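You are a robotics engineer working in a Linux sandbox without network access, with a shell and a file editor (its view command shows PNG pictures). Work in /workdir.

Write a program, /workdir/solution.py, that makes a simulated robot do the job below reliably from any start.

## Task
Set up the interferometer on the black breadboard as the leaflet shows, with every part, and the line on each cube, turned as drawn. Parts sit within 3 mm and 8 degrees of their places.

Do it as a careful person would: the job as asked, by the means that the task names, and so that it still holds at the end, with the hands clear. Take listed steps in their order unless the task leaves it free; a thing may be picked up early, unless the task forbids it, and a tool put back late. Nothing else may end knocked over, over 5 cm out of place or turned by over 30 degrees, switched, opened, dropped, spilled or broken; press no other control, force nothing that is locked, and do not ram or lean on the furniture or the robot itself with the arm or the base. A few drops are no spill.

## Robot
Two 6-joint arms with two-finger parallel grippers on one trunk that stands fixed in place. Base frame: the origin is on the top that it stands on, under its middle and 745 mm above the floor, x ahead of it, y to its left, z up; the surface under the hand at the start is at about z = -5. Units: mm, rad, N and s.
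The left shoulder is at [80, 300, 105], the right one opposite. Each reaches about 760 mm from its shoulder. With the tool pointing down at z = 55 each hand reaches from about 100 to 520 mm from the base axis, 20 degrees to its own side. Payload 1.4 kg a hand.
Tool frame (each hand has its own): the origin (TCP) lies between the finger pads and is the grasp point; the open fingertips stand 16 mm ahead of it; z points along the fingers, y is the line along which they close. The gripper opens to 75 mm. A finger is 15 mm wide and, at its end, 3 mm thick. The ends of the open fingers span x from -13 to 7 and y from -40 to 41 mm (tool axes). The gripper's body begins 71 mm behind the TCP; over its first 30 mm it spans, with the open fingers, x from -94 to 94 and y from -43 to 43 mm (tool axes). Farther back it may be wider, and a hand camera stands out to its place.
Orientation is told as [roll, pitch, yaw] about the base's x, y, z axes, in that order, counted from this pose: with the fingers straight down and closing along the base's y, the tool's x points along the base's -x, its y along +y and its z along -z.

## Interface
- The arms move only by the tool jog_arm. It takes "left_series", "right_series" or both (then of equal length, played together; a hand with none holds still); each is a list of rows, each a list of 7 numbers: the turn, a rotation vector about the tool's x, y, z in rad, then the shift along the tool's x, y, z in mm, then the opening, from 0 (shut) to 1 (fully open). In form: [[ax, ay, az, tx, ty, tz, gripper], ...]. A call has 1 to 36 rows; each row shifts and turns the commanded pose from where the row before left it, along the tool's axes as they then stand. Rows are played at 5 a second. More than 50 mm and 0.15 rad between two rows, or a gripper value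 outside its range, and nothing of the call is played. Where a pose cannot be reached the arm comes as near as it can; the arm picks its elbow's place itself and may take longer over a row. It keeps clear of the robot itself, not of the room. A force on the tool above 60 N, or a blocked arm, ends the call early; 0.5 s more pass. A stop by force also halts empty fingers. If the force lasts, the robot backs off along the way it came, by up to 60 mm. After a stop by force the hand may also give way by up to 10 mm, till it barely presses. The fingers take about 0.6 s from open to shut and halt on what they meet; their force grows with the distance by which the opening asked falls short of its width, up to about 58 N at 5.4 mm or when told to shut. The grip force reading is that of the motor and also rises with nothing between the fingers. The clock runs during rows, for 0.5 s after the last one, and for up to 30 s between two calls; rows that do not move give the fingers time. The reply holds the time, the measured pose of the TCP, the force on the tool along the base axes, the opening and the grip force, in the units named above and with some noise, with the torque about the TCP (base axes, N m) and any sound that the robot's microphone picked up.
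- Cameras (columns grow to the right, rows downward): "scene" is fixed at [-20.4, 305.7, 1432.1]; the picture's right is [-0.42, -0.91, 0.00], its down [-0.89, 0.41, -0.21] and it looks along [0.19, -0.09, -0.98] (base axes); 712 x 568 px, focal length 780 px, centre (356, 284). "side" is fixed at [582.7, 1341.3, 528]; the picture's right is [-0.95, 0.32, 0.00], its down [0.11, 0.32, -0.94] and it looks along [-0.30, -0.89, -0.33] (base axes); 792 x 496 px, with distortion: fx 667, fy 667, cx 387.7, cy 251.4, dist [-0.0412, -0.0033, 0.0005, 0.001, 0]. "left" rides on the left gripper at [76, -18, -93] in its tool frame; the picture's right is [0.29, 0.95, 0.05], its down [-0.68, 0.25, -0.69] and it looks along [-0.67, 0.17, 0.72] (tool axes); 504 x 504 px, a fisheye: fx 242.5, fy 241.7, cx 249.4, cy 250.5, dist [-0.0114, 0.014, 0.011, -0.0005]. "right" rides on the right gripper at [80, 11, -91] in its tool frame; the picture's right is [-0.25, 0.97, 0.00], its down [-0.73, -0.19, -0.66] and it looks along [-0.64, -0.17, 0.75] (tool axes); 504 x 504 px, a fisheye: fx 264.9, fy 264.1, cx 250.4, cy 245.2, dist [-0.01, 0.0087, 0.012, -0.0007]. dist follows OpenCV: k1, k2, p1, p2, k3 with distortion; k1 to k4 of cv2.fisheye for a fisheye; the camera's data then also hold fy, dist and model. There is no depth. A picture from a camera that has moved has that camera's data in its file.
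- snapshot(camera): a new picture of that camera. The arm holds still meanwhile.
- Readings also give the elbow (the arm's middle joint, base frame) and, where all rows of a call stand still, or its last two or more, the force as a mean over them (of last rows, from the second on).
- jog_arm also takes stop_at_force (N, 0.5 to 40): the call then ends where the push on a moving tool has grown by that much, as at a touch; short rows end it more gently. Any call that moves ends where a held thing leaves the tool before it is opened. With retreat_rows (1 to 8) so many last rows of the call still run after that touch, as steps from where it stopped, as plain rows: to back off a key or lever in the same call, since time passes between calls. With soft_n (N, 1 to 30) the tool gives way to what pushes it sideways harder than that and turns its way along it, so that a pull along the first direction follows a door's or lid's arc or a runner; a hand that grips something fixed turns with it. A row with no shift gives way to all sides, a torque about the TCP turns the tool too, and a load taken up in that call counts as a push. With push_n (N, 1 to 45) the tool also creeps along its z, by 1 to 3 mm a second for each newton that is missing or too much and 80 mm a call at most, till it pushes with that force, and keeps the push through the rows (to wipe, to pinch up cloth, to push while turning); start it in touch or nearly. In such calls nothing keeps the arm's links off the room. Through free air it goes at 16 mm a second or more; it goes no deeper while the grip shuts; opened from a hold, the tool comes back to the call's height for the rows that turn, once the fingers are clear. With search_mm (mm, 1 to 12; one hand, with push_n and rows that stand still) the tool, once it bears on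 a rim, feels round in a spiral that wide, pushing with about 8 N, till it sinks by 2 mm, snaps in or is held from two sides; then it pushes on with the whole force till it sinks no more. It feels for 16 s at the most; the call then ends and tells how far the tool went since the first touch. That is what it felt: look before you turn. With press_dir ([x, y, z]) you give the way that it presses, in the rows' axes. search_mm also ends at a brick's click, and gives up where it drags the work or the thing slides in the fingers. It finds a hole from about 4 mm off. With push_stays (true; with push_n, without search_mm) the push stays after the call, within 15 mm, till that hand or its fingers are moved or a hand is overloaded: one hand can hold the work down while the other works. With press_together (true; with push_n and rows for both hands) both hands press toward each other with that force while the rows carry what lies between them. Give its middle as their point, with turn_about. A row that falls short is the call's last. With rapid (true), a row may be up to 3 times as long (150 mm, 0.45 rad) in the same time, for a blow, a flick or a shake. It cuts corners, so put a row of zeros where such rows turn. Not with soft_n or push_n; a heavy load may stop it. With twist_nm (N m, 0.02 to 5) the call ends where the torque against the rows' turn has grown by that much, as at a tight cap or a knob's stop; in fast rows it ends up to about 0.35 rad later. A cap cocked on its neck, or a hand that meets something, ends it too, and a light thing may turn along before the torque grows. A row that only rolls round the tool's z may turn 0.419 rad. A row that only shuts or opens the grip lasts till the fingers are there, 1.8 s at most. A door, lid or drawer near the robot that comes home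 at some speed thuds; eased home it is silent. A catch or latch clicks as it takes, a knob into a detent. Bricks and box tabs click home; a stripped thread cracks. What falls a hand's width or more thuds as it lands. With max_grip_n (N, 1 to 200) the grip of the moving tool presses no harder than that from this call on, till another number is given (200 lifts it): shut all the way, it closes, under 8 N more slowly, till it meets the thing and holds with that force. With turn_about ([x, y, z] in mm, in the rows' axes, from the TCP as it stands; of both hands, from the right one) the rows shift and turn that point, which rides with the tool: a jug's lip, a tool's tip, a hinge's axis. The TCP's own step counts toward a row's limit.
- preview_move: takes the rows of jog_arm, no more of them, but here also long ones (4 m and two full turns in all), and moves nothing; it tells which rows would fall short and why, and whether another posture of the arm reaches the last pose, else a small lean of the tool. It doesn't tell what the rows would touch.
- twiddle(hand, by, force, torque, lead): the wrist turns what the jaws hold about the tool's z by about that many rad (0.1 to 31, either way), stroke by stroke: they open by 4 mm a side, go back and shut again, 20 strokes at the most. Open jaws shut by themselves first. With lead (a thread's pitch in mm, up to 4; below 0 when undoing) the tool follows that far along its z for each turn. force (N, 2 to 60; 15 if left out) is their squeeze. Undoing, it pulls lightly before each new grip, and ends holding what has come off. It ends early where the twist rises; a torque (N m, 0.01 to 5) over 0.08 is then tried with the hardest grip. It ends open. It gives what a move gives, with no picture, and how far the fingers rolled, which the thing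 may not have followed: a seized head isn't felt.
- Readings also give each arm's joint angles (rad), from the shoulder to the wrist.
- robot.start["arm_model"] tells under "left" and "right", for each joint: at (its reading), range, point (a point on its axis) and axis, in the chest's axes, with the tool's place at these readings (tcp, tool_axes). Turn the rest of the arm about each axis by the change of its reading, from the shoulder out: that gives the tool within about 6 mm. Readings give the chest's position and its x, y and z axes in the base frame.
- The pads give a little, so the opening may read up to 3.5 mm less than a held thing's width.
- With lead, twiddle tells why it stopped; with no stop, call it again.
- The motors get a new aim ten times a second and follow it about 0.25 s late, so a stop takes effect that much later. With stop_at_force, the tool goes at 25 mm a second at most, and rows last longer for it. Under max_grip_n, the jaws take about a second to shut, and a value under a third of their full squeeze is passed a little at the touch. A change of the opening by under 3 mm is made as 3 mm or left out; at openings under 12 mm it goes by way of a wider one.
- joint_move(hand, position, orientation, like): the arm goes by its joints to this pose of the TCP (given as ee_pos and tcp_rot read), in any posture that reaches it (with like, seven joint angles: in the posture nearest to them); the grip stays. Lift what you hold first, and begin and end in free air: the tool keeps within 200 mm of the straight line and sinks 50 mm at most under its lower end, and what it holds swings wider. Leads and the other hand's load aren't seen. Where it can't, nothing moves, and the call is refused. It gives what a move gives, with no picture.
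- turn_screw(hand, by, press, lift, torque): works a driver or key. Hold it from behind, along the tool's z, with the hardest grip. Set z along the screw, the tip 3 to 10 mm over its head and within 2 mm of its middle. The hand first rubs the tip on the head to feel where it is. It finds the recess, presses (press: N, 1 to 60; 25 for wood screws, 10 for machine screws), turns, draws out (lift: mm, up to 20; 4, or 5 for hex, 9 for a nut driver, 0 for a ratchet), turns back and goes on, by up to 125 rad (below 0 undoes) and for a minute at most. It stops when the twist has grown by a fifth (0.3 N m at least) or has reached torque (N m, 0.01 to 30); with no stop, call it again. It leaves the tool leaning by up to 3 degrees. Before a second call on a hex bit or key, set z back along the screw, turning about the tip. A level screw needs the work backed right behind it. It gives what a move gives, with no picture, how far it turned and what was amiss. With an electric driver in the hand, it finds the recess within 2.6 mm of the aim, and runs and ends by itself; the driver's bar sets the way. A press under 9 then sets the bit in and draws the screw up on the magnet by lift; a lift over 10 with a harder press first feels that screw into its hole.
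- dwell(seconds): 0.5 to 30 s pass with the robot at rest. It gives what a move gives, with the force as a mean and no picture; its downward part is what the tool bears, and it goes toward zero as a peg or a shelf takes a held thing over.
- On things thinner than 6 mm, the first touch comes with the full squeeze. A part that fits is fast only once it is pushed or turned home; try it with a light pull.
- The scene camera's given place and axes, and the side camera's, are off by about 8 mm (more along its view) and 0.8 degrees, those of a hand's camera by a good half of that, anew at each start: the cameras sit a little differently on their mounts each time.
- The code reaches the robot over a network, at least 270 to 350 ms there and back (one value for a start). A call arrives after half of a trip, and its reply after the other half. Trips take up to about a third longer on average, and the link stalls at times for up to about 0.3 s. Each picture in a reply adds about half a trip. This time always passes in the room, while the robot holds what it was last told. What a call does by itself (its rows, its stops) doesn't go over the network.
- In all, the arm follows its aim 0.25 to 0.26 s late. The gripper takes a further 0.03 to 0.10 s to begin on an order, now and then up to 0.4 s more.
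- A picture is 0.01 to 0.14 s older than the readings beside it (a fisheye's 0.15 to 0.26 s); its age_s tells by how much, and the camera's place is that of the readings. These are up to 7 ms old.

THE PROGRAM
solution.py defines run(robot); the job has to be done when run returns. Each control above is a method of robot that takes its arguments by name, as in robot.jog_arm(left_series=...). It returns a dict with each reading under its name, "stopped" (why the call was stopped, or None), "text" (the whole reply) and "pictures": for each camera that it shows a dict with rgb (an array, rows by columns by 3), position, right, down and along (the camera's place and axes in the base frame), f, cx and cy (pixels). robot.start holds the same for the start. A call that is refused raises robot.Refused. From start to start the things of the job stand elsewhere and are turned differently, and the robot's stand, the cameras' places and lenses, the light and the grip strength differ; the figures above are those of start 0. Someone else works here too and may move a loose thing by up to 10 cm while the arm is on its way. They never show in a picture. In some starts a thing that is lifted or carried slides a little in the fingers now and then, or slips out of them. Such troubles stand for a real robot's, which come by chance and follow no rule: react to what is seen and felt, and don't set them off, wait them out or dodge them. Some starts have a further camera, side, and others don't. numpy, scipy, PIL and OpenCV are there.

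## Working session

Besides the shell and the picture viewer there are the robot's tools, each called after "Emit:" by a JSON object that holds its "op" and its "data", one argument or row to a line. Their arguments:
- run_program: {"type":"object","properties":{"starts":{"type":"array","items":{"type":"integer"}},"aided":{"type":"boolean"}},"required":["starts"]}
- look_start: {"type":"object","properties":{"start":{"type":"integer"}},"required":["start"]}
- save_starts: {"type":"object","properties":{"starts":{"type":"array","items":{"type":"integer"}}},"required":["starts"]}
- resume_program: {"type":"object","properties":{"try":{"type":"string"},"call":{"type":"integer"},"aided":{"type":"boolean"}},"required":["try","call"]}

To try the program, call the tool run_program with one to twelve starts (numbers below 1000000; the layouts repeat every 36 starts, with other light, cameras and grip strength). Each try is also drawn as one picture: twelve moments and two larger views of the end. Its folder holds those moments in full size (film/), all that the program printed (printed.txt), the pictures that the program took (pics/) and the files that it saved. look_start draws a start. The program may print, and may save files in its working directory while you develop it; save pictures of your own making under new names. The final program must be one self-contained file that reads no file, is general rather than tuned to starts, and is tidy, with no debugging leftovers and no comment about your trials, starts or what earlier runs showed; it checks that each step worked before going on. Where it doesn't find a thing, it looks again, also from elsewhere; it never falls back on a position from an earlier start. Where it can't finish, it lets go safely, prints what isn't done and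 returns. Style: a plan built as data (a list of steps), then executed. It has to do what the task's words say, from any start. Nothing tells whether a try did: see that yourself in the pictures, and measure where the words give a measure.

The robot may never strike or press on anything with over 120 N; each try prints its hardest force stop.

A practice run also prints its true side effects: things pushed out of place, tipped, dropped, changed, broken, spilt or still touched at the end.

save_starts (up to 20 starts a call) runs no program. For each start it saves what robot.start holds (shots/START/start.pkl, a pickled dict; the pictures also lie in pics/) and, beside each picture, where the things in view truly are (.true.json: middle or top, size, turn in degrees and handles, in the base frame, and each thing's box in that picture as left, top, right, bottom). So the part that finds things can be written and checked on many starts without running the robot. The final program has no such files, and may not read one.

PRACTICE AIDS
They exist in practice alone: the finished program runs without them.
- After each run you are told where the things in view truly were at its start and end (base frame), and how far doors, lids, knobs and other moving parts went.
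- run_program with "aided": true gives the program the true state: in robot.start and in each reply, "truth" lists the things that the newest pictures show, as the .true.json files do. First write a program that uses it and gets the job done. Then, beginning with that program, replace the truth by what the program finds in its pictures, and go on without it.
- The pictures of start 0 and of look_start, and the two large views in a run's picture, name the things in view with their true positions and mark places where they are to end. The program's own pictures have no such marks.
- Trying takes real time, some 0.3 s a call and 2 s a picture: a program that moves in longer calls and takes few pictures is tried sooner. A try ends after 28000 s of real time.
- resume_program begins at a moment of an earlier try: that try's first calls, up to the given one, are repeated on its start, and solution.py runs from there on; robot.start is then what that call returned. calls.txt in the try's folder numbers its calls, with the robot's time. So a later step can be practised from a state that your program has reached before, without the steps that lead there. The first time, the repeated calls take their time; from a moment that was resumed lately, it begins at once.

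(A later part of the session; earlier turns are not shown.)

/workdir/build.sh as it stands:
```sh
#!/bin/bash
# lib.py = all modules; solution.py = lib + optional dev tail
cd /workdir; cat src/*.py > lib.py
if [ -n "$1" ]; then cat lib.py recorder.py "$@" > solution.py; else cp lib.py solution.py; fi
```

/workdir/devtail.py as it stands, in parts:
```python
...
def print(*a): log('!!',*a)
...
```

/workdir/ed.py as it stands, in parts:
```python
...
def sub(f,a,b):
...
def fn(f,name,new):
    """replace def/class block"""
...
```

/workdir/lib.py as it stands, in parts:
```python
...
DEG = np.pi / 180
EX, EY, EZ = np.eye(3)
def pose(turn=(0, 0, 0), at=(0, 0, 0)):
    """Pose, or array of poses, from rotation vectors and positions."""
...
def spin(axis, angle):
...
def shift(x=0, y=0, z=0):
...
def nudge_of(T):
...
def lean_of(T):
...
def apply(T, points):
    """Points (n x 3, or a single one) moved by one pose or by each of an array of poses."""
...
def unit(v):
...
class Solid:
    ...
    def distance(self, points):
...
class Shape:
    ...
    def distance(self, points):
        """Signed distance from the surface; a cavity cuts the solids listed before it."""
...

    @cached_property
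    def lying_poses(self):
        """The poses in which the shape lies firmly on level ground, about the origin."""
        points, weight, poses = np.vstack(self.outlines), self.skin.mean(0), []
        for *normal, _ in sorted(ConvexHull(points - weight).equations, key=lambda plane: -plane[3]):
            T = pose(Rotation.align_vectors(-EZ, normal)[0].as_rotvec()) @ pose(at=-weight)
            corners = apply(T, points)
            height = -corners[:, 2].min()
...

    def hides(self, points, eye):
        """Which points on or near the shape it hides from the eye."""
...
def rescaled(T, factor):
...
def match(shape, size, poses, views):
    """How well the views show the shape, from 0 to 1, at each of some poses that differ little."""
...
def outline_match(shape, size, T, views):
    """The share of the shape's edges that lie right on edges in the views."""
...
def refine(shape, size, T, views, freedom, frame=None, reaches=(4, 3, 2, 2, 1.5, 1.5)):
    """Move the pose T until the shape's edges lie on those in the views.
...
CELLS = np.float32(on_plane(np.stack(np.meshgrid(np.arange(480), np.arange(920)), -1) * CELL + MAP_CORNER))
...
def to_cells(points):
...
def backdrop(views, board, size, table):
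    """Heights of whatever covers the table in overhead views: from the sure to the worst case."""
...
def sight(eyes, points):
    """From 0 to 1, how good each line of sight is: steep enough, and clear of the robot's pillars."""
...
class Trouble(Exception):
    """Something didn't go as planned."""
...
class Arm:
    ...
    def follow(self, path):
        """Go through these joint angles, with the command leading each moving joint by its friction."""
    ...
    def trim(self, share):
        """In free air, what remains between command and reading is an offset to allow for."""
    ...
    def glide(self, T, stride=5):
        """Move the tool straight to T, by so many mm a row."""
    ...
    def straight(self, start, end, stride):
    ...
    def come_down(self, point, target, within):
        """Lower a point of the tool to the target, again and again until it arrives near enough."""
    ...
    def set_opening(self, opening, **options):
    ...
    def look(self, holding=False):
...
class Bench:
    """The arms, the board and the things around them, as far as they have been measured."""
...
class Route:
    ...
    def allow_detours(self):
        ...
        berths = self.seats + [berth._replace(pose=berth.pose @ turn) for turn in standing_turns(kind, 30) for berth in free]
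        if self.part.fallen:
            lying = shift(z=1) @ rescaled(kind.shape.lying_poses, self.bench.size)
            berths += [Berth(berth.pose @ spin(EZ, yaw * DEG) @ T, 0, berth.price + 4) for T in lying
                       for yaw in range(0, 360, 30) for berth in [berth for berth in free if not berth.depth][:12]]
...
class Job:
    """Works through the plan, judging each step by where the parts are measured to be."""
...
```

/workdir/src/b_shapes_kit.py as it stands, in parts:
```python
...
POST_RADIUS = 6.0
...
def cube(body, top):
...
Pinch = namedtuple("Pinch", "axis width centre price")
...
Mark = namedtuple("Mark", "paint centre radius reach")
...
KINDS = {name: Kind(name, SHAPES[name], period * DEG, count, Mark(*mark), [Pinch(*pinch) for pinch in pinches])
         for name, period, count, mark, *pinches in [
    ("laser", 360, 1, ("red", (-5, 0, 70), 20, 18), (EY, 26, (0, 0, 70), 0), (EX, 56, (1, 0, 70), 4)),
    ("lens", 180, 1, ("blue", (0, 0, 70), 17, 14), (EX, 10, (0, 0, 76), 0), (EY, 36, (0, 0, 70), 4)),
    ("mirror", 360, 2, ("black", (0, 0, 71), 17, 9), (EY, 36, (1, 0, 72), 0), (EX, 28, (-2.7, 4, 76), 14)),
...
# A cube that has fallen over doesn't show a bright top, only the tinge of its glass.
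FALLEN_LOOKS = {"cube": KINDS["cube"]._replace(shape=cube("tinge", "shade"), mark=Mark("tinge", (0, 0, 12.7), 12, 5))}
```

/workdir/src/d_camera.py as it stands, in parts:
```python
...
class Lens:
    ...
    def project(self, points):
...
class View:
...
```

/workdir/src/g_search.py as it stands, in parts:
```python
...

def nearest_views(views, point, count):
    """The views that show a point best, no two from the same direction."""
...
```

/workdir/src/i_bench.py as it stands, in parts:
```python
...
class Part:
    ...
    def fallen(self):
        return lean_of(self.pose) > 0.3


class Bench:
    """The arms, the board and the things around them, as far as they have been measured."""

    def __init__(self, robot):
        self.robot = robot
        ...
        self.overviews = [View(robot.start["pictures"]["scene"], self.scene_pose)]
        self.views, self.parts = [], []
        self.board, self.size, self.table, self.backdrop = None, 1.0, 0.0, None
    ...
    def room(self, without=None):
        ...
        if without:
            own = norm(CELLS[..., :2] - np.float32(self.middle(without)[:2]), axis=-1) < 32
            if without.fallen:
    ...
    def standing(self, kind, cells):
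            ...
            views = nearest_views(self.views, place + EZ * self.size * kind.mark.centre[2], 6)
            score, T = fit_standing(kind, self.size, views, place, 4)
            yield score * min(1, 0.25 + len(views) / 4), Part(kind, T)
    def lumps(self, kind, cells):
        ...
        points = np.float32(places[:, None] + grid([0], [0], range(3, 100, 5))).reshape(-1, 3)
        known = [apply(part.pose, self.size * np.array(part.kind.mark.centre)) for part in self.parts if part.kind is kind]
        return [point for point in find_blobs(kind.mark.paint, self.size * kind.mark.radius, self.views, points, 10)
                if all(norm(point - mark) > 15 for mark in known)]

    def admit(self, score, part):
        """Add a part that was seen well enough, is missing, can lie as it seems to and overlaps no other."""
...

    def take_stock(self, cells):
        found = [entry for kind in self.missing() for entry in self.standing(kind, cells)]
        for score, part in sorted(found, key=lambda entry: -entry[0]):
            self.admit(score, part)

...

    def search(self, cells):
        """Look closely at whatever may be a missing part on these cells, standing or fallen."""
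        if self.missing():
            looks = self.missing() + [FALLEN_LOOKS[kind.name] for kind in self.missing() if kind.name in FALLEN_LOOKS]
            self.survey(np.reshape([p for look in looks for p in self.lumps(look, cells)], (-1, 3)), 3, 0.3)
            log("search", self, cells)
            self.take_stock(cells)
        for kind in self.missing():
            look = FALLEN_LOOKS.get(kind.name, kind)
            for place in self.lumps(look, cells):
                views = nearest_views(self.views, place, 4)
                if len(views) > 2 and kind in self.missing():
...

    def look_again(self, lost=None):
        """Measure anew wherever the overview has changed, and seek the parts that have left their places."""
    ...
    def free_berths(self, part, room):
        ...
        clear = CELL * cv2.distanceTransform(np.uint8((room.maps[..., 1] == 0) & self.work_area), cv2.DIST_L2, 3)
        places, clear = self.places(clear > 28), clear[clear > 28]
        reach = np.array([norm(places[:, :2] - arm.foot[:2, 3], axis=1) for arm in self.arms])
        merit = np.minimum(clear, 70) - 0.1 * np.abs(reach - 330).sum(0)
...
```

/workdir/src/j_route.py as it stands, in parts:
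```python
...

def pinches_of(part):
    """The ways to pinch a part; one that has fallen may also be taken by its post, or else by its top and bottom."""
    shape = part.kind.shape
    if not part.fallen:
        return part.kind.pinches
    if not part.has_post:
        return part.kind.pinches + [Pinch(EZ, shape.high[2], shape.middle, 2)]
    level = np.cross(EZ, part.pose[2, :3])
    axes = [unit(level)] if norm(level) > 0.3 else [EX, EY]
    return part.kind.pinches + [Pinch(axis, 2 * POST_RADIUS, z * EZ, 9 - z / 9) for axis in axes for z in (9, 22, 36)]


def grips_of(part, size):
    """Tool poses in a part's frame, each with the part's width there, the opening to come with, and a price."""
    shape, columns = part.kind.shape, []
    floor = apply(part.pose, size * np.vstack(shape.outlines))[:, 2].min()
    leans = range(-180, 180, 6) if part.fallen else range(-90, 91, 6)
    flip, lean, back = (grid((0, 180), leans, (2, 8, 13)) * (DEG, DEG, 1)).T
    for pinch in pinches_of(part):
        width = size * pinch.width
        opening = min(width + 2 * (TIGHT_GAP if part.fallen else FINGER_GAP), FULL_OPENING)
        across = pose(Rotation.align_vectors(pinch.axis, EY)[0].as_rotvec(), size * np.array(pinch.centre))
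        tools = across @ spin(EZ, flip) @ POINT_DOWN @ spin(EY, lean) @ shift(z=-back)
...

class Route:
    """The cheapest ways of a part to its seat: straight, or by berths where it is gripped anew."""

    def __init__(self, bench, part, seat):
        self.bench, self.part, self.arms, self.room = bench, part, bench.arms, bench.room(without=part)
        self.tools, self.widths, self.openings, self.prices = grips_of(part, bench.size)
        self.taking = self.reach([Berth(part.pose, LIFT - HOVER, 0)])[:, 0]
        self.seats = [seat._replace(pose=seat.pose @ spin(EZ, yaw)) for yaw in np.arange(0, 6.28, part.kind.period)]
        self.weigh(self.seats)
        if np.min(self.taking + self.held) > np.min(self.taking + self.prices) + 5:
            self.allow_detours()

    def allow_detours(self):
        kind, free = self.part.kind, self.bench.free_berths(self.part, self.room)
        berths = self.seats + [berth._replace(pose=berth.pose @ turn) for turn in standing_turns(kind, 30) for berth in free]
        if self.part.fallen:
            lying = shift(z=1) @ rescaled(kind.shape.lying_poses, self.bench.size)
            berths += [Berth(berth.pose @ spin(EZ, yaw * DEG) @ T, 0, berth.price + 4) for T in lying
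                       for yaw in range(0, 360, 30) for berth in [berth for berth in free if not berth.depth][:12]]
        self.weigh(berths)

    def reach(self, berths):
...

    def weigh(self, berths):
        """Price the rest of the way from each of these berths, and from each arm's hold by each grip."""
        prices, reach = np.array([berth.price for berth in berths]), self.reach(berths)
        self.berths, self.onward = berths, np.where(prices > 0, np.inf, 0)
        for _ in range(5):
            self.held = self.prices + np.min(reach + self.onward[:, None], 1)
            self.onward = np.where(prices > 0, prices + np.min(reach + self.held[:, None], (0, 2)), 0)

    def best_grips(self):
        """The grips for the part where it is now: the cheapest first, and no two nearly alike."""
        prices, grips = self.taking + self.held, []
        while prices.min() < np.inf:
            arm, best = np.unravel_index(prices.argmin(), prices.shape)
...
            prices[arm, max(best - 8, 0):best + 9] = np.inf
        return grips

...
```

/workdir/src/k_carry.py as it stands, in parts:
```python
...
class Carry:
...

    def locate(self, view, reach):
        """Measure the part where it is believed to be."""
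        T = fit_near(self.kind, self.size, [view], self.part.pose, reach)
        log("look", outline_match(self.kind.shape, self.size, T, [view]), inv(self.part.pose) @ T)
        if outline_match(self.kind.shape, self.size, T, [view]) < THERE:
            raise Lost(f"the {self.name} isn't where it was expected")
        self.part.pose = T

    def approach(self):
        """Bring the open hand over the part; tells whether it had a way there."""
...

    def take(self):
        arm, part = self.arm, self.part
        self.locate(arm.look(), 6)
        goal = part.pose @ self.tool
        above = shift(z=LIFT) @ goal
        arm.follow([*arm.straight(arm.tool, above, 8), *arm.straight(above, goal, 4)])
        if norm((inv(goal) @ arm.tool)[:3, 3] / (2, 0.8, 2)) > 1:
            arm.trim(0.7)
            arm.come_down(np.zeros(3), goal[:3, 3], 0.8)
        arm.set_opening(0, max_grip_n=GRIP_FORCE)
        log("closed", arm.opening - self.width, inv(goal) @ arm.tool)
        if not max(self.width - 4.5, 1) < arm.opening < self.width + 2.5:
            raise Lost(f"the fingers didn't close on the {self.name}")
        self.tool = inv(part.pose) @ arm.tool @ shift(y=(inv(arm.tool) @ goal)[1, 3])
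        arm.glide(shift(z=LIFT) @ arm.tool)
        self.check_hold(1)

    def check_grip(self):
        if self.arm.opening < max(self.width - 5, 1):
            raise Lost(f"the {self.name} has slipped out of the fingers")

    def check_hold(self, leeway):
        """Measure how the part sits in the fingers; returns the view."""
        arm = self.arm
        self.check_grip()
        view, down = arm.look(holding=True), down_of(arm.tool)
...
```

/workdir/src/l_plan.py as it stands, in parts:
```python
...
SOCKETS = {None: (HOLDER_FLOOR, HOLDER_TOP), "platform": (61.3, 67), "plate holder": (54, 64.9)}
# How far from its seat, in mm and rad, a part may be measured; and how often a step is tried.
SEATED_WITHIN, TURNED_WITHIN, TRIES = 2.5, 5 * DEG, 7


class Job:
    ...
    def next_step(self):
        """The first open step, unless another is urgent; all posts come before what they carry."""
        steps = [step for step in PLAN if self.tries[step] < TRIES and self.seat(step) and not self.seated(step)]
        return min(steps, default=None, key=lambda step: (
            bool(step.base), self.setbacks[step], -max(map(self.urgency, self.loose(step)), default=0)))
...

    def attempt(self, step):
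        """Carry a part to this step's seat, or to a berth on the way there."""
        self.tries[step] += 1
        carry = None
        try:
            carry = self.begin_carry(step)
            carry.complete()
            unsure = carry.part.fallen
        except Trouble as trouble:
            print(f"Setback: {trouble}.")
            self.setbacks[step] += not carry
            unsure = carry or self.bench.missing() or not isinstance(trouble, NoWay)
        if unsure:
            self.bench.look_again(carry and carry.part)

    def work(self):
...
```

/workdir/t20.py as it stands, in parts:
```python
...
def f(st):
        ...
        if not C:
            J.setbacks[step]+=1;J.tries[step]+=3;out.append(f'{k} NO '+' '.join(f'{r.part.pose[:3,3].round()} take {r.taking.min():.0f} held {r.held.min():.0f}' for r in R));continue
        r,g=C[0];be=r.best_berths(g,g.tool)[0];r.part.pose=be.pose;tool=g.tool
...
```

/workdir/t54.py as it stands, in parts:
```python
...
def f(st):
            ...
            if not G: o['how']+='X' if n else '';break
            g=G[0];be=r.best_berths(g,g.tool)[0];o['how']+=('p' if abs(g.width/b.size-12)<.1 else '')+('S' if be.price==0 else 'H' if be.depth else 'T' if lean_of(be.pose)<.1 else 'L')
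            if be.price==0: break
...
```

View /workdir/v/a.png

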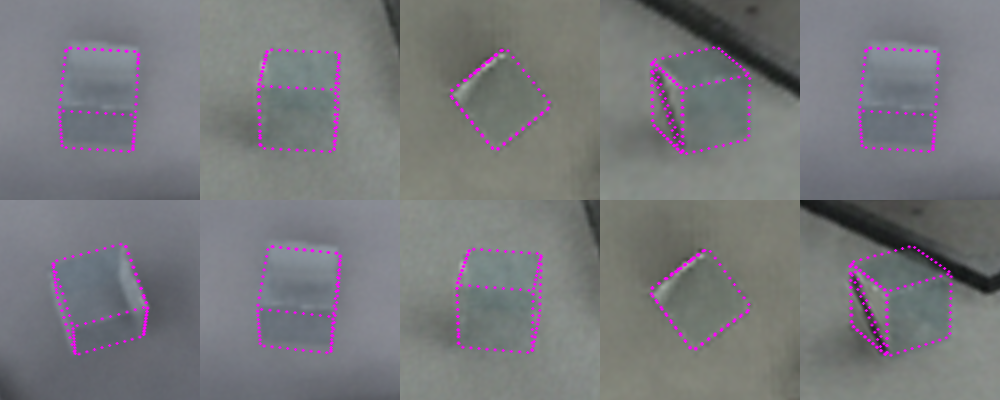

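```bash
cd /workdir && python3 - <<'E'
from ed import *
sub('b_shapes_kit.py','''FALLEN_LOOKS = {"cube": KINDS["cube"]._replace(shape=cube("tinge", "shade"), mark=Mark("tinge", (0, 0, 12.7), 12, 5))}''','''FALLEN_CUBE = KINDS["cube"]._replace(shape=cube("tinge", "shade"), mark=Mark("tinge", (0, 0, 12.7), 12, 5))''')
fn('g_search.py','fit_standing','''
def fit_resting(kind, size, views, turns, place, reach):
    """Score and pose of a part that rests within reach of a place, in about one of these turns."""
    found = []
    for _, T in best_matches(kind, size, views, turns, patch_round(place, reach, 2), 3 + len(turns) // 25):
        T = refine(kind.shape, size, T, views, (0, 0, 0.2, 4, 4, 0), pose(at=place), (3, 2, 1.5))
        found.append((match(kind.shape, size, T, views)[0], T))
    return max(found, key=lambda entry: entry[0])
''')
sub('g_search.py','''def nearest_views(''','''def lying_turns(kind, size, step):
    yaws = spin(EZ, np.arange(0, 360, step) * DEG)
    return (yaws[:, None] @ rescaled(kind.shape.lying_poses, size)).reshape(-1, 4, 4)


def nearest_views(''')
sub('i_bench.py','fit_standing(kind, self.size, views, place, 4)','fit_resting(kind, self.size, views, standing_turns(kind), place, 4)')
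sub('i_bench.py','''        return lean_of(self.pose) > 0.3
''','''        return lean_of(self.pose) > 0.3

    @property
    def contrast(self):
        """How clearly the part shows, compared with others."""
        return 0.6 if self.fallen and self.kind.name == "cube" else 1
''')
sub('i_bench.py','if part.kind is kind]\n        return [point','if part.kind.name == kind.name]\n        return [point')
sub('i_bench.py','''    def admit(self''','''    def lying(self, kind, cells):
        """Scored parts of a kind that may have fallen over on these cells."""
        for place in self.lumps(FALLEN_CUBE, cells)[:3] if kind.name == "cube" else self.lumps(kind, cells):
            views = nearest_views(self.views, place, 4)
            if len(views) < 3:
                continue
            if kind.name == "cube":
                place[2] = self.table + sample(self.backdrop[0], to_cells(place), cv2.INTER_NEAREST)
                score, T = fit_resting(FALLEN_CUBE, self.size, views, lying_turns(kind, self.size, 10), place, 8)
            else:
                score, T = fit_tumbled(kind, self.size, views, place)
            yield score - 0.03, Part(kind, T)
            if score > 1.6 * FOUND:
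                return

    def presence(self, part, views=None):
        """How well the views bear out a part's outline; it is there if this passes one."""
        return outline_match(part.kind.shape, self.size, part.pose, views or self.views_of(part)) / (THERE * part.contrast)

    def admit(self''')
fn('i_bench.py','admit','''
    def overlap(self, part, other):
        skin = apply(inv(other.pose) @ part.pose, self.size * part.kind.shape.skin) / self.size
        return np.mean(other.kind.shape.distance(skin) < 1) > 0.45 or norm(self.middle(part) - self.middle(other)) < 15

    def admit(self, found):
        """Of these scored parts, add the best that are missing, can lie as they seem to, and overlap no other."""
        for score, part in sorted(found, key=lambda entry: -entry[0] * self.presence(entry[1])):
            log("admit", part.kind.name, score, self.presence(part), self.middle(part), lean_of(part.pose) / DEG, any(self.overlap(part, other) for other in self.parts), self.is_borne(part)) if score > 0.22 else 0
            if (score > FOUND * part.contrast and self.presence(part) > 1 and part.kind in self.missing()
                    and not any(self.overlap(part, other) for other in self.parts) and self.is_borne(part)):
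                self.parts.append(part)
''')
fn('i_bench.py','take_stock','''
    def take_stock(self, cells):
        self.admit([entry for kind in self.missing() for entry in self.standing(kind, cells)])
''')
fn('i_bench.py','search','''
    def search(self, cells):
        """Look closely at whatever may be a missing part on these cells, standing or fallen."""
        kinds = self.missing() + [FALLEN_CUBE] * (KINDS["cube"] in self.missing())
        if kinds:
            self.survey(np.reshape([place for kind in kinds for place in self.lumps(kind, cells)], (-1, 3)), 3, 0.3)
            log("search", self, cells)
            self.take_stock(cells)
        for kind in self.missing():
            self.admit(self.lying(kind, cells))
''')
fn('i_bench.py','look_again','''
    def confirm(self, part):
        """Measure a part again in the newest views, and forget it if it isn't there."""
        views, shape = self.views_of(part), part.kind.shape
        part.pose = fit_near(part.kind, self.size, views, part.pose, 3)
        if part.kind.name == "cube":
            part.pose = max(part.pose @ spin(EZ, [0, np.pi / 2]), key=lambda T: match(shape, self.size, T, views)[0])
        elif part.fallen:
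            part.pose = refine(shape, self.size, part.pose, views, np.repeat([0.05, 2], 3), pose(at=self.middle(part)))
        log("confirm", part.kind.name, [match(shape, self.size, part.pose, views)[0] * 10, self.presence(part), len(views)], self.on_board(part.pose))
        if self.presence(part) < 1:
            self.parts.remove(part)

    def around(self, part, radius):
        return norm(CELLS[..., :2] - np.float32(self.middle(part)[:2]), axis=-1) < radius

    def look_again(self, doubted=()):
        """Measure these parts anew, and all where the overview has changed; seek those that have left their places."""
        self.park(self.room(*doubted[:1]))
        changes = self.overviews[-1].changes(self.overview())
        self.set_board(self.board, self.size)
        pixels = [self.views[0].project(CELLS + np.float32(EZ * (self.table + z))) for z in (5, 35, 70)]
        cells = self.work_area & np.any([sample(changes, at) > 0.5 for at in pixels], 0)
        doubted = [part for part in self.parts if part in doubted or cells[self.around(part, 20)].any()]
        self.survey(np.vstack([self.spots(cells & (self.backdrop[1] > 0)), *map(self.middle, doubted)]), 2, 0.4)
        cells = ndimage.binary_dilation(cells, iterations=4)
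        for part in doubted:
            self.confirm(part)
            if part not in self.parts:
                cells |= self.work_area & self.around(part, 120)
        self.search(cells)
        if self.missing():
            self.find_parts()
''')
sub('i_bench.py','own = norm(CELLS[..., :2] - np.float32(self.middle(without)[:2]), axis=-1) < 32','own = self.around(without, 32)')
sub('i_bench.py','self.views, self.parts = [], []','self.views, self.parts, self.failed_grips = [], [], []')
fn('k_carry.py','locate','''
    def locate(self, view, reach):
        """Measure the part where it is believed to be."""
        found = Part(self.kind, fit_near(self.kind, self.size, [view], self.part.pose, reach))
        log("look", self.bench.presence(found, [view]), inv(self.part.pose) @ found.pose)
        if self.bench.presence(found, [view]) < 1:
            raise Lost(f"the {self.name} isn't where it was expected")
        self.part.pose = found.pose
''')
fn('k_carry.py','take','''
    def take(self):
        arm, part = self.arm, self.part
        self.locate(arm.look(), 6)
        goal = part.pose @ self.tool
        above = shift(z=LIFT) @ goal
        self.bench.failed_grips.append(goal)
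        arm.follow([*arm.straight(arm.tool, above, 8), *arm.straight(above, goal, 4)])
        log("down", inv(goal) @ arm.tool)
        if norm((arm.tool - goal)[:3, 3]) > 8:
            raise Trouble(f"something is in the way of the hand at the {self.name}")
        if norm((inv(goal) @ arm.tool)[:3, 3] / (2, 0.8, 2)) > 1:
            arm.trim(0.7)
            arm.come_down(np.zeros(3), goal[:3, 3], 0.8)
        arm.set_opening(0, max_grip_n=GRIP_FORCE)
        log("closed", arm.opening - self.width, inv(goal) @ arm.tool)
        if self.route.anyhow:
            self.width = arm.opening
        if not max(self.width - 4.5, 1) < arm.opening < self.width + 2.5:
            raise Lost(f"the fingers didn't close on the {self.name}")
        self.bench.failed_grips.pop()
        self.tool = inv(part.pose) @ arm.tool @ shift(y=(inv(arm.tool) @ goal)[1, 3])
        arm.glide(shift(z=LIFT) @ arm.tool)
        self.check_hold(1)
''')
# route
fn('j_route.py','pinches_of','''
def pinches_of(part):
    """The ways to pinch a part; one that has fallen may also be taken by its post, or else by its top and bottom."""
    shape = part.kind.shape
    if not part.fallen:
        return part.kind.pinches
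    if not part.has_post:
        return part.kind.pinches + [Pinch(EZ, shape.high[2], shape.middle, 2)]
    level = np.cross(EZ, part.pose[2, :3])
    axes = [unit(level)] if norm(level) > 0.3 else [EX, EY]
    return part.kind.pinches + [Pinch(axis, 2 * POST_RADIUS, z * EZ, 9 - z / 9) for axis in axes for z in (9, 22, 36)]


def rough_pinches(part):
    """Pinches from all sides, in which a fallen part turns as it will."""
    skin, pinches = part.kind.shape.skin, []
    pieces = [skin[skin[:, 2] > 46], skin[np.abs(skin[:, 2] - 22) < 10]] if part.has_post else [skin]
    for piece in pieces:
        for axis in spin(EZ, np.arange(0, 180, 20) * DEG)[:, :3, 0] @ part.pose[:3, :3]:
            pinches.append(Pinch(axis, 4 * (np.ptp(piece @ axis) // 4 + 2), (piece.min(0) + piece.max(0)) / 2, 0))
    return pinches
''')
sub('j_route.py','def grips_of(part, size):','def grips_of(part, size, pinches):')
sub('j_route.py','for pinch in pinches_of(part):','for pinch in pinches:')
fn('j_route.py','Route','''
class Route:
    """The cheapest ways of a part to its seat: straight, or by berths where it is gripped anew.

    A fallen part that has no such way is to be taken anyhow and laid down in the open.
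    """

    def __init__(self, bench, part, seat):
        self.bench, self.part, self.arms, self.room = bench, part, bench.arms, bench.room(without=part)
        self.seats = [seat._replace(pose=seat.pose @ spin(EZ, yaw)) for yaw in np.arange(0, 6.28, part.kind.period)]
        self.use(pinches_of(part))
        self.weigh(self.seats)
        if np.min(self.taking + self.held) > np.min(self.taking + self.prices) + 5:
            self.allow_detours()
        self.anyhow = part.fallen and np.min(self.taking + self.held) > 120
        if self.anyhow:
            self.use(rough_pinches(part))
            self.seats = [berth._replace(price=0) for berth in self.lying_berths(3)]
            self.weigh(self.seats)

    def use(self, pinches):
        """Price the taking of the part by each arm and grip; one that has failed before costs more."""
        self.tools, self.widths, self.openings, self.prices = grips_of(self.part, self.bench.size, pinches)
        self.taking = self.reach([Berth(self.part.pose, LIFT - HOVER, 0)])[:, 0]
        for T in self.bench.failed_grips:
            gaps = nudge_of(inv(T) @ self.part.pose @ self.tools) / np.repeat([0.5, 30], 3)
            self.taking += 25 * ramp(norm(gaps, axis=1), 1, 0)

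    def lying_berths(self, count):
        places = [berth for berth in self.bench.free_berths(self.part, self.room) if not berth.depth][:count]
        return [Berth(berth.pose @ shift(z=1) @ turn, 0, berth.price + 4)
                for turn in lying_turns(self.part.kind, self.bench.size, 30) for berth in places]

    def allow_detours(self):
        free = self.bench.free_berths(self.part, self.room)
        berths = [berth._replace(pose=berth.pose @ turn) for turn in standing_turns(self.part.kind, 30) for berth in free]
        self.weigh(self.seats + berths + (self.lying_berths(12) if self.part.fallen else []))

    def reach(self, berths):
        return np.array([reach_prices(arm, self.room, berths, self.tools, self.openings) for arm in self.arms])

    def weigh(self, berths):
        """Price the rest of the way from each of these berths, and from each arm's hold by each grip."""
        prices, reach = np.array([berth.price for berth in berths]), self.reach(berths)
        self.berths, self.onward = berths, np.where(prices > 0, np.inf, 0)
        for _ in range(5):
            self.held = self.prices + np.min(reach + self.onward[:, None], 1)
            self.onward = np.where(prices > 0, prices + np.min(reach + self.held[:, None], (0, 2)), 0)

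    def best_grips(self):
        """The grips for the part where it is now: the cheapest first, and no two nearly alike."""
        prices, grips = self.taking + self.held, []
        while prices.min() < np.inf:
            arm, best = np.unravel_index(prices.argmin(), prices.shape)
            grips.append(Grip(self.arms[arm], self.tools[best], self.widths[best], self.openings[best], prices.min()))
            prices[arm, max(best - 8, 0):best + 9] = np.inf
        return grips

    def best_berths(self, grip, tool):
        """The berths for the part, the cheapest first, when a grip has come out with the tool at this pose."""
        reach = reach_prices(grip.arm, self.room, self.berths, np.array([grip.tool, tool]), grip.opening)
        prices = np.minimum(self.onward, 500) + reach.min(1)
        return [self.berths[i] for i in np.argsort(prices) if prices[i] < np.inf]
''')
sub('i_bench.py','''        places, clear = self.places(clear > 28), clear[clear > 28]
''','''        roomy = clear > (self.size * part.kind.shape.radius + 15 if part.fallen else 28)
        places, clear = self.places(roomy), clear[roomy]
''')
sub('l_plan.py','''# How far from its seat, in mm and rad, a part may be measured; and how often a step is tried.
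SEATED_WITHIN, TURNED_WITHIN, TRIES = 2.5, 5 * DEG, 7
''','''# How far from its seat, in mm and rad, a part may be measured.
SEATED_WITHIN, TURNED_WITHIN = 2.5, 5 * DEG
# How often a step is tried, and how often it may turn out that no hand can get at its part.
TRIES, SETBACKS = 11, 3
''')
sub('l_plan.py','''        steps = [step for step in PLAN if self.tries[step] < TRIES and self.seat(step) and not self.seated(step)]
''','''        steps = [step for step in PLAN if self.tries[step] < TRIES and self.setbacks[step] < SETBACKS
                 and self.seat(step) and not self.seated(step)]
''')
fn('l_plan.py','attempt','''
    def attempt(self, step):
        """Carry a part to this step's seat, or to a berth on the way there."""
        self.tries[step] += 1
        carry = None
        try:
            carry = self.begin_carry(step)
            carry.complete()
            if not carry.part.fallen:
                return
        except Trouble as trouble:
            print(f"Setback: {trouble}.")
            self.setbacks[step] += not carry
        self.bench.look_again([carry.part] if carry else self.loose(step))
''')
sub('/workdir/t54.py',"o['how']+=(","o['how']+=('!' if r.anyhow else '')+(")
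E
./build.sh; export OMP_NUM_THREADS=1; time python3 t54.py 0 2 3 4 5 6 14 32;  python3 t56.py 019_start4:737 019_start4:798 019_start11:268
```

```text
laser        17HS B16HS B13HS 38LHS 38HHS 33HS B5!S B40pLHS
lens         B36TS 45pLS B42pLS 46pLS 26TS 53pLTS 44pLS
mirror       10HS 10HS B21LS B12HS B13!S B32pLHS B12HS B8HS B12HS B30LHS 34LHS 27LS B29LS B5!S B18HS 8HS
trap         B33pLS B28LS B27LHS 14HS 10HS B13HS B34HS B34pLS
platform     B5!S 4!S B12S 34LS 3S B7S B11HS B17S 8S 5!S B14TS 14S 9!S 43pLS 4!S B6S
plate holder BNOtake B44LHS B32!S B22HS B22!S B33LS B18HS B36HS
screen       B31HS B57pLHS B34TS B52pLS B39TS B55pLS B55pLS B30HS
cube         35LS 9!S B12S 10!S 47LTS BNOtake 15S B54LTS BNOtake 33LS 10TS 6!S B32LS B31!S B32LS B9!S
plate        B41LS 49LS B37S 19S 38TS 39LS 25TS B13S
2.274960470199585 0.968421052631579
-- 019_start4 737 ['cube']
admit cube 0.27 2.09 [ 131.81 -192.25   12.05] 90.0 0.0 1.0
6.8954856395721436
[np.float64(0.35), np.float64(0.27), np.float64(0.19), np.float64(0.39)]
-- 019_start4 798 ['cube']
admit cube 0.64 2.27 [ 350.85 -169.82   12.4 ] 0.0 1.0 1.0
admit cube 0.49 2.27 [ 350.88 -169.88   12.4 ] 0.0 1.0 1.0
admit cube 0.29 2.11 [ 131.29 -192.4    12.05] 90.0 0.0 1.0
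admit cube 0.31 1.28 [ 264.49 -520.47   12.05] 90.0 0.0 1.0
30.54190754890442
[np.float64(0.3), np.float64(0.47), np.float64(0.25), np.float64(0.19)]
-- 019_start11 268 ['plate holder']
admit plate holder 0.57 1.63 [ 270.95 -564.47    3.69] 86.51 0.0 1.0
7.6896936893463135
[np.float64(0.43), np.float64(0.44), np.float64(0.4), np.float64(0.33)]
real	2m26.935s
user	4m32.276s
sys	0m1.257s
```

```bash
cd /workdir && python3 - <<'E'
from ed import *
sub('j_route.py','''            self.seats = [berth._replace(price=0) for berth in self.lying_berths(3)]
            self.weigh(self.seats)
''','''            shape = part.kind.shape
            berths = self.lying_berths(np.concatenate([shape.lying_poses, shape.tipping_poses]), 3)
            self.seats = [berth._replace(price=0) for berth in berths if lean_of(berth.pose) < 150 * DEG]
            self.weigh(self.seats + [berth for berth in berths if lean_of(berth.pose) >= 150 * DEG])
''')
sub('j_route.py','def lying_berths(self, count):','def lying_berths(self, poses, count):')
sub('j_route.py','lying_turns(self.part.kind, self.bench.size, 30)','lying_turns(poses, self.bench.size, 30)')
sub('j_route.py','''        self.weigh(self.seats + berths + (self.lying_berths(12) if self.part.fallen else []))''','''        if self.part.fallen:
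            berths += self.lying_berths(self.part.kind.shape.lying_poses, 12)
        self.weigh(self.seats + berths)''')
sub('j_route.py','''            shape = part.kind.shape
            berths = self.lying_berths(np.concatenate([shape.lying_poses, shape.tipping_poses]), 3)
''','''            shape, upside_down = part.kind.shape, lean_of(part.pose) >= 150 * DEG
            berths = self.lying_berths(np.array([*shape.lying_poses, *upside_down * shape.tipping_poses]), 3)
''')
sub('j_route.py','*upside_down * shape.tipping_poses]','*(shape.tipping_poses if upside_down else [])]')
sub('g_search.py','def lying_turns(kind, size, step):','def lying_turns(poses, size, step):')
sub('g_search.py','rescaled(kind.shape.lying_poses, size)','rescaled(poses, size)')
sub('i_bench.py','''                score, T = fit_resting(FALLEN_CUBE, self.size, views, lying_turns(kind, self.size, 10), place, 8)
''','''                turns = lying_turns(kind.shape.lying_poses, self.size, 10)
                score, T = fit_resting(FALLEN_CUBE, self.size, views, turns, place, 8)
''')
sub('b_shapes.py','''    def hides(''','''    @cached_property
    def tipping_poses(self):
        """Poses, partly upside down, from which it tips onto its side."""
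        turns = spin(EZ, np.arange(4) * np.pi / 2) @ pose(at=-self.middle)
        return [shift(z=-apply(T, self.edge_points)[:, 2].min()) @ T for T in spin(EY, 120 * DEG) @ turns]

    def hides(''')
E
./build.sh; export OMP_NUM_THREADS=1; python3 - <<'E'
from st import *
import lib
lib.log=lambda *a:0;Bench.survey=lambda *a:None
for i,n,step in ((536,'mirror',6),(737,'cube',10)):
    b=state('019_start4',i);b.search(b.cells);J=Job.__new__(Job);J.bench=b;p=b.parts[-1];print(p.kind.name,b.middle(p))
    r=Route(b,p,J.seat(PLAN[step]));G=r.best_grips();print(r.anyhow,r.taking.min(1),[(round(g.price),round(g.width),round(lean_of(p.pose@g.tool)/DEG)) for g in G[:6]])
E
sed -i 's/J.setbacks\[step\]+=1;J.tries\[step\]+=3/J.setbacks[step]+=2/' t20.py; time python3 t20.py | cut -c1-230
```

```text
mirror [517.83 645.73  12.56]
True [1.99  inf] [(10, 52, 148), (10, 48, 139), (22, 24, 139), (30, 52, 148)]
cube [ 131.81 -192.25   12.05]
False [2.38 1.15] [(17, 25, 150), (30, 25, 180), (33, 25, 162), (34, 25, 162), (35, 25, 180), (35, 26, 156)]
0 2s cube 10 Ry-36T
2 2s cube 9 Ry-36
3 5s trap 5 Lx-30h|laer 5 Ly-36h
4 4s lens 5 Rx-48h|laer 8 Ry-18T|cube 10 Ry-30
5 3s laer 7 Ry-42h
6 4s cube 10 Ry-42T
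7 1s platform NO [559. 419.  -3.] take inf held 1|platform NO [559. 419.  -3.] take inf held 2
8 3s laer 5 Ry-30h
9 2s plrm 12 Rx30
10 3s mior 5 Ry-42h
11 3s trap NO [ 405. -329.   -5.] take inf held 1|mior 5 Ly-24h|trap NO [ 405. -329.   -5.] take inf held 1|plate NO [ 430. -402.    0.] take inf held 1|plate NO [ 430. -402.    0.] take inf held 1
12 4s laer 4 Ry-12h|cube 23 Ry-12
13 4s plrm 13 Lx-42|trap 9 Ly-36|laer 8 Ly-48h|cube 9 Lx-36|cube 8 Ry-30
14 3s 
15 4s trap 7 Lx-42h|cube 36 Ry-30
16 4s pler 11 Rx-18|scen 4 Lx-18h|mior 8 Ry-24h|cube 15 Ry-30T
17 3s cube 9 Ry-30|cube 10 Rx-18T
18 2s laer 9 Ry-6T|cube 8 Lx-6
19 3s cube 8 Ly-6|cube 10 Rx-12T
20 3s 
21 3s cube 9 Rx-36|cube 11 Ly-36T
22 5s mior 16 Ly-42h|laser NO [471. 493.  -7.] take inf held 1|laser NO [471. 493.  -7.] take inf held 1|cube 10 Ly-6
23 3s laer 10 Ly-18h|cube 9 Ly18
24 6s mior 4 Ly-24h|cube 8 Rx-0|cube 9 Rx30
25 3s plrm 6 Ly-6h
26 3s mior 5 Ry-24h|cube 9 Rx-24T
27 5s trap 10 Ly-54h|scen 9 Lx48h
28 4s mior 5 Ry-0h|laer 6 Ry-42h|cube 8 Lx18|cube 8 Lx-0
29 1s 
30 3s cube 17 Rx6|cube NO [ 557. -205.   -8.] take inf held 9|cube NO [ 557. -205.   -8.] take inf held 9
31 2s cube 10 Ry-36T
32 3s lens NO |lens NO |cube 11 Rx-36|cube 13 Rx24T
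33 5s trap 10 Ly-12h|mior 7 Ry-12h|cube 14 Ry-42T
34 9s mior 5 Ly-30h|trap 5 Rx-24h|cube 7 Rx18|cube 13 Rx-42T
35 6s mior 4 Ly-24h|platform NO [630. 233.  -1.] take inf held 1|trap NO [ 509. -238.   -1.] take inf held 0|platform NO [630. 233.  -1.] take inf held 1|trap NO [ 509. -238.   -1.] take inf held 0
real	1m8.765s
user	2m13.912s
sys	0m1.252s
```

```bash
cd /workdir
./build.sh devtail.py; python3 -c "import solution"
```

```text
(no output)
```

Emit:
{"op": "run_program", "data": {
  "starts": [7,22,30,35]
}}

```text
start 7: the program ran to its end; ended at 1043 s after 552 calls; force stops 0; side effects: none; picture: runs/020_start7/film.png
truly, at the start (base frame, mm): diode laser middle [105.0, 60.0, 38.0], turned -110.0 degrees; expander lens middle [377.0, 42.0, 39.0], turned -158.0 degrees; cube platform middle [559.0, 419.0, 27.0], turned 102.0 degrees; cube platform middle [286.0, -121.0, 27.0], turned 159.0 degrees; steering mirror middle [428.0, 441.0, 39.0], turned -23.0 degrees; steering mirror middle [32.0, 442.0, 39.0], turned -28.0 degrees; phase plate holder middle [147.0, -139.0, 26.0], turned -11.0 degrees; fringe screen middle [325.0, 508.0, 46.0], turned -68.0 degrees; beam trap middle [523.0, 503.0, 38.0], turned 0.0 degrees; beam splitter cube middle [142.0, 21.0, 9.0], turned -136.0 degrees; beam splitter cube middle [136.0, 119.0, 9.0], turned 147.0 degrees; phase plate middle [386.0, -103.0, 24.0], turned 79.0 degrees; cage rod middle [268.0, -332.0, 62.0], turned -127.0 degrees; cage rod middle [303.0, -358.0, 62.0], turned -127.0 degrees; cage rod middle [338.0, -384.0, 62.0], turned -127.0 degrees; target cell middle [332.0, -259.0, 6.0], turned -111.0 degrees
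truly, at the end (base frame, mm): diode laser middle [224.0, 385.0, 54.0], turned -91.0 degrees; expander lens middle [223.0, 325.0, 56.0], turned 178.0 degrees; cube platform middle [304.0, 142.0, 44.0], turned 89.0 degrees; cube platform middle [222.0, 264.0, 44.0], turned 88.0 degrees; steering mirror middle [308.0, 265.0, 56.0], turned -45.0 degrees; steering mirror middle [218.0, 142.0, 56.0], turned 134.0 degrees; phase plate holder middle [305.0, 202.0, 42.0], turned -2.0 degrees; fringe screen middle [303.0, 81.0, 58.0], turned 178.0 degrees; beam trap middle [364.0, 141.0, 54.0], turned -91.0 degrees; beam splitter cube middle [222.0, 264.0, 81.0], turned -92.0 degrees; beam splitter cube middle [304.0, 142.0, 81.0], turned -91.0 degrees; phase plate middle [306.0, 202.0, 84.0], turned 178.0 degrees; cage plate middle [174.0, -640.0, 3.0], turned -85.0 degrees; cage plate middle [277.0, -646.0, 3.0], turned -95.0 degrees; cage base middle [290.0, -494.0, 8.0], turned -40.0 degrees; cage rod middle [268.0, -332.0, 62.0], turned -127.0 degrees
552 !! All parts are seated as drawn. 552 cpu 133.98 MB 676.46

start 22: the program ran to its end; ended at 2390 s after 1120 calls; force stops 0; side effects: none; picture: runs/020_start22/film.png
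truly, at the start (base frame, mm): diode laser middle [470.0, 493.0, 33.0], turned -160.0 degrees; expander lens middle [249.0, -30.0, 34.0], turned -81.0 degrees; cube platform middle [520.0, -90.0, 22.0], turned 140.0 degrees; cube platform middle [199.0, 252.0, 22.0], turned -6.0 degrees; steering mirror middle [449.0, 191.0, 34.0], turned 130.0 degrees; steering mirror middle [455.0, 274.0, 34.0], turned 69.0 degrees; phase plate holder middle [355.0, -159.0, 21.0], turned -44.0 degrees; fringe screen middle [334.0, 376.0, 40.0], turned 115.0 degrees; beam trap middle [400.0, -211.0, 32.0], turned 158.0 degrees; beam splitter cube middle [179.0, 79.0, 5.0], turned -157.0 degrees; beam splitter cube middle [187.0, -51.0, 5.0], turned -99.0 degrees; phase plate middle [484.0, -192.0, 19.0], turned 98.0 degrees; cage rod middle [423.0, -374.0, 57.0], turned -56.0 degrees; objective cell middle [405.0, -292.0, 2.0], turned -28.0 degrees; cage rod middle [388.0, -397.0, 57.0], turned -56.0 degrees; cage rod middle [353.0, -421.0, 57.0], turned -56.0 degrees
truly, at the end (base frame, mm): diode laser middle [245.0, 300.0, 48.0], turned -88.0 degrees; expander lens middle [248.0, 242.0, 50.0], turned 3.0 degrees; cube platform middle [251.0, 184.0, 38.0], turned -178.0 degrees; cube platform middle [176.0, 330.0, 5.0], turned 155.0 degrees; steering mirror middle [334.0, 190.0, 50.0], turned -42.0 degrees; steering mirror middle [255.0, 65.0, 50.0], turned 139.0 degrees; phase plate holder middle [336.0, 130.0, 37.0], turned 2.0 degrees; fringe screen middle [342.0, 13.0, 52.0], turned -177.0 degrees; beam trap middle [396.0, 74.0, 48.0], turned -87.0 degrees; beam splitter cube middle [179.0, 79.0, 5.0], turned -157.0 degrees; beam splitter cube middle [251.0, 184.0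, 74.0], turned -88.0 degrees; phase plate middle [336.0, 130.0, 77.0], turned 2.0 degrees; cage plate middle [246.0, -741.0, -1.0], turned -115.0 degrees; cage rod middle [339.0, -447.0, 57.0], turned -63.0 degrees; lamp puck middle [237.0, -342.0, 7.0], turned -96.0 degrees
1120 !! Not done: the platform at (100, 12.5), the cube at (100, 12.5). 1120 cpu 583.10 MB 966.08

start 30: the program ran to its end; ended at 1571 s after 795 calls; force stops 0; side effects: none; picture: runs/020_start30/film.png
truly, at the start (base frame, mm): diode laser middle [445.0, -22.0, 31.0], turned 3.0 degrees; expander lens middle [609.0, -411.0, 33.0], turned 82.0 degrees; cube platform middle [221.0, 194.0, 21.0], turned -23.0 degrees; cube platform middle [519.0, -264.0, 21.0], turned 2.0 degrees; steering mirror middle [510.0, -28.0, 33.0], turned 124.0 degrees; steering mirror middle [236.0, -467.0, 33.0], turned -159.0 degrees; phase plate holder middle [144.0, -453.0, 20.0], turned -69.0 degrees; fringe screen middle [266.0, 71.0, 39.0], turned 53.0 degrees; beam trap middle [428.0, 197.0, 31.0], turned -59.0 degrees; beam splitter cube middle [557.0, -205.0, 4.0], turned 107.0 degrees; beam splitter cube middle [242.0, -226.0, 4.0], turned 59.0 degrees; phase plate middle [340.0, -522.0, 18.0], turned 107.0 degrees; post stand middle [394.0, -399.0, 5.0], turned -82.0 degrees; phase plate stand middle [340.0, -522.0, -1.0], turned -73.0 degrees; post stand middle [266.0, 71.0, 5.0], turned -93.0 degrees; leaflet middle [678.0, -118.0, 117.0], turned -82.0 degrees
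truly, at the end (base frame, mm): diode laser middle [264.0, -36.0, 47.0], turned -85.0 degrees; expander lens middle [270.0, -93.0, 48.0], turned -173.0 degrees; cube platform middle [277.0, -150.0, 37.0], turned -83.0 degrees; cube platform middle [371.0, -257.0, 37.0], turned 6.0 degrees; steering mirror middle [288.0, -268.0, 48.0], turned 141.0 degrees; steering mirror middle [360.0, -139.0, 48.0], turned -39.0 degrees; phase plate holder middle [364.0, -199.0, 36.0], turned 9.0 degrees; fringe screen middle [377.0, -314.0, 51.0], turned 6.0 degrees; beam trap middle [428.0, -250.0, 47.0], turned -84.0 degrees; beam splitter cube middle [557.0, -205.0, 4.0], turned 107.0 degrees; beam splitter cube middle [371.0, -256.0, 72.0], turned 96.0 degrees; phase plate middle [364.0, -199.0, 75.0], turned -171.0 degrees; lamp puck middle [304.0, -632.0, 6.0], turned -115.0 degrees; cage rod middle [302.0, -777.0, 61.0], turned -59.0 degrees; cage rod middle [341.0, -754.0, 61.0], turned -59.0 degrees; phase plate stand middle [340.0, -522.0, -1.0], turned -73.0 degrees
795 !! Not done: the cube at (-25, -75). 795 cpu 278.77 MB 972.42

start 35: the program ran to its end; ended at 1242 s after 611 calls; force stops 0; side effects: none; picture: runs/020_start35/film.png
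truly, at the start (base frame, mm): diode laser middle [204.0, 12.0, 44.0], turned -98.0 degrees; expander lens middle [414.0, 311.0, 45.0], turned 67.0 degrees; cube platform middle [159.0, 160.0, 32.0], turned 168.0 degrees; cube platform middle [630.0, 233.0, 32.0], turned 73.0 degrees; steering mirror middle [207.0, -53.0, 45.0], turned -179.0 degrees; steering mirror middle [452.0, 37.0, 45.0], turned 85.0 degrees; phase plate holder middle [106.0, -29.0, 31.0], turned -175.0 degrees; fringe screen middle [369.0, 236.0, 53.0], turned 80.0 degrees; beam trap middle [509.0, -239.0, 43.0], turned -7.0 degrees; beam splitter cube middle [470.0, -152.0, 12.0], turned -130.0 degrees; beam splitter cube middle [185.0, -437.0, 12.0], turned 8.0 degrees; phase plate middle [427.0, -406.0, 29.0], turned 95.0 degrees; post stand middle [369.0, 236.0, 14.0], turned -84.0 degrees; post stand middle [335.0, -275.0, 14.0], turned -89.0 degrees; phase plate stand middle [427.0, -406.0, 8.0], turned -86.0 degrees; objective cell middle [461.0, -492.0, 8.0], turned -43.0 degrees
truly, at the end (base frame, mm): diode laser middle [239.0, 130.0, 61.0], turned -91.0 degrees; expander lens middle [239.0, 66.0, 63.0], turned 0.0 degrees; cube platform middle [240.0, 0.0, 50.0], turned -89.0 degrees; cube platform middle [334.0, -130.0, 50.0], turned 91.0 degrees; steering mirror middle [334.0, 3.0, 63.0], turned -45.0 degrees; steering mirror middle [240.0, -133.0, 63.0], turned 136.0 degrees; phase plate holder middle [333.0, -65.0, 49.0], turned -180.0 degrees; fringe screen middle [335.0, -196.0, 66.0], turned -179.0 degrees; beam trap middle [399.0, -129.0, 61.0], turned -89.0 degrees; beam splitter cube middle [240.0, 0.0, 90.0], turned -89.0 degrees; beam splitter cube middle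 [333.0, -130.0, 90.0], turned 91.0 degrees; phase plate middle [333.0, -64.0, 93.0], turned 180.0 degrees; cage rod middle [244.0, -595.0, 72.0], turned -110.0 degrees; cage rod middle [289.0, -612.0, 72.0], turned -110.0 degrees; cage rod middle [334.0, -628.0, 72.0], turned -110.0 degrees; lamp puck middle [278.0, -505.0, 14.0], turned -112.0 degrees
611 !! All parts are seated as drawn. 611 cpu 144.19 MB 720.58
```

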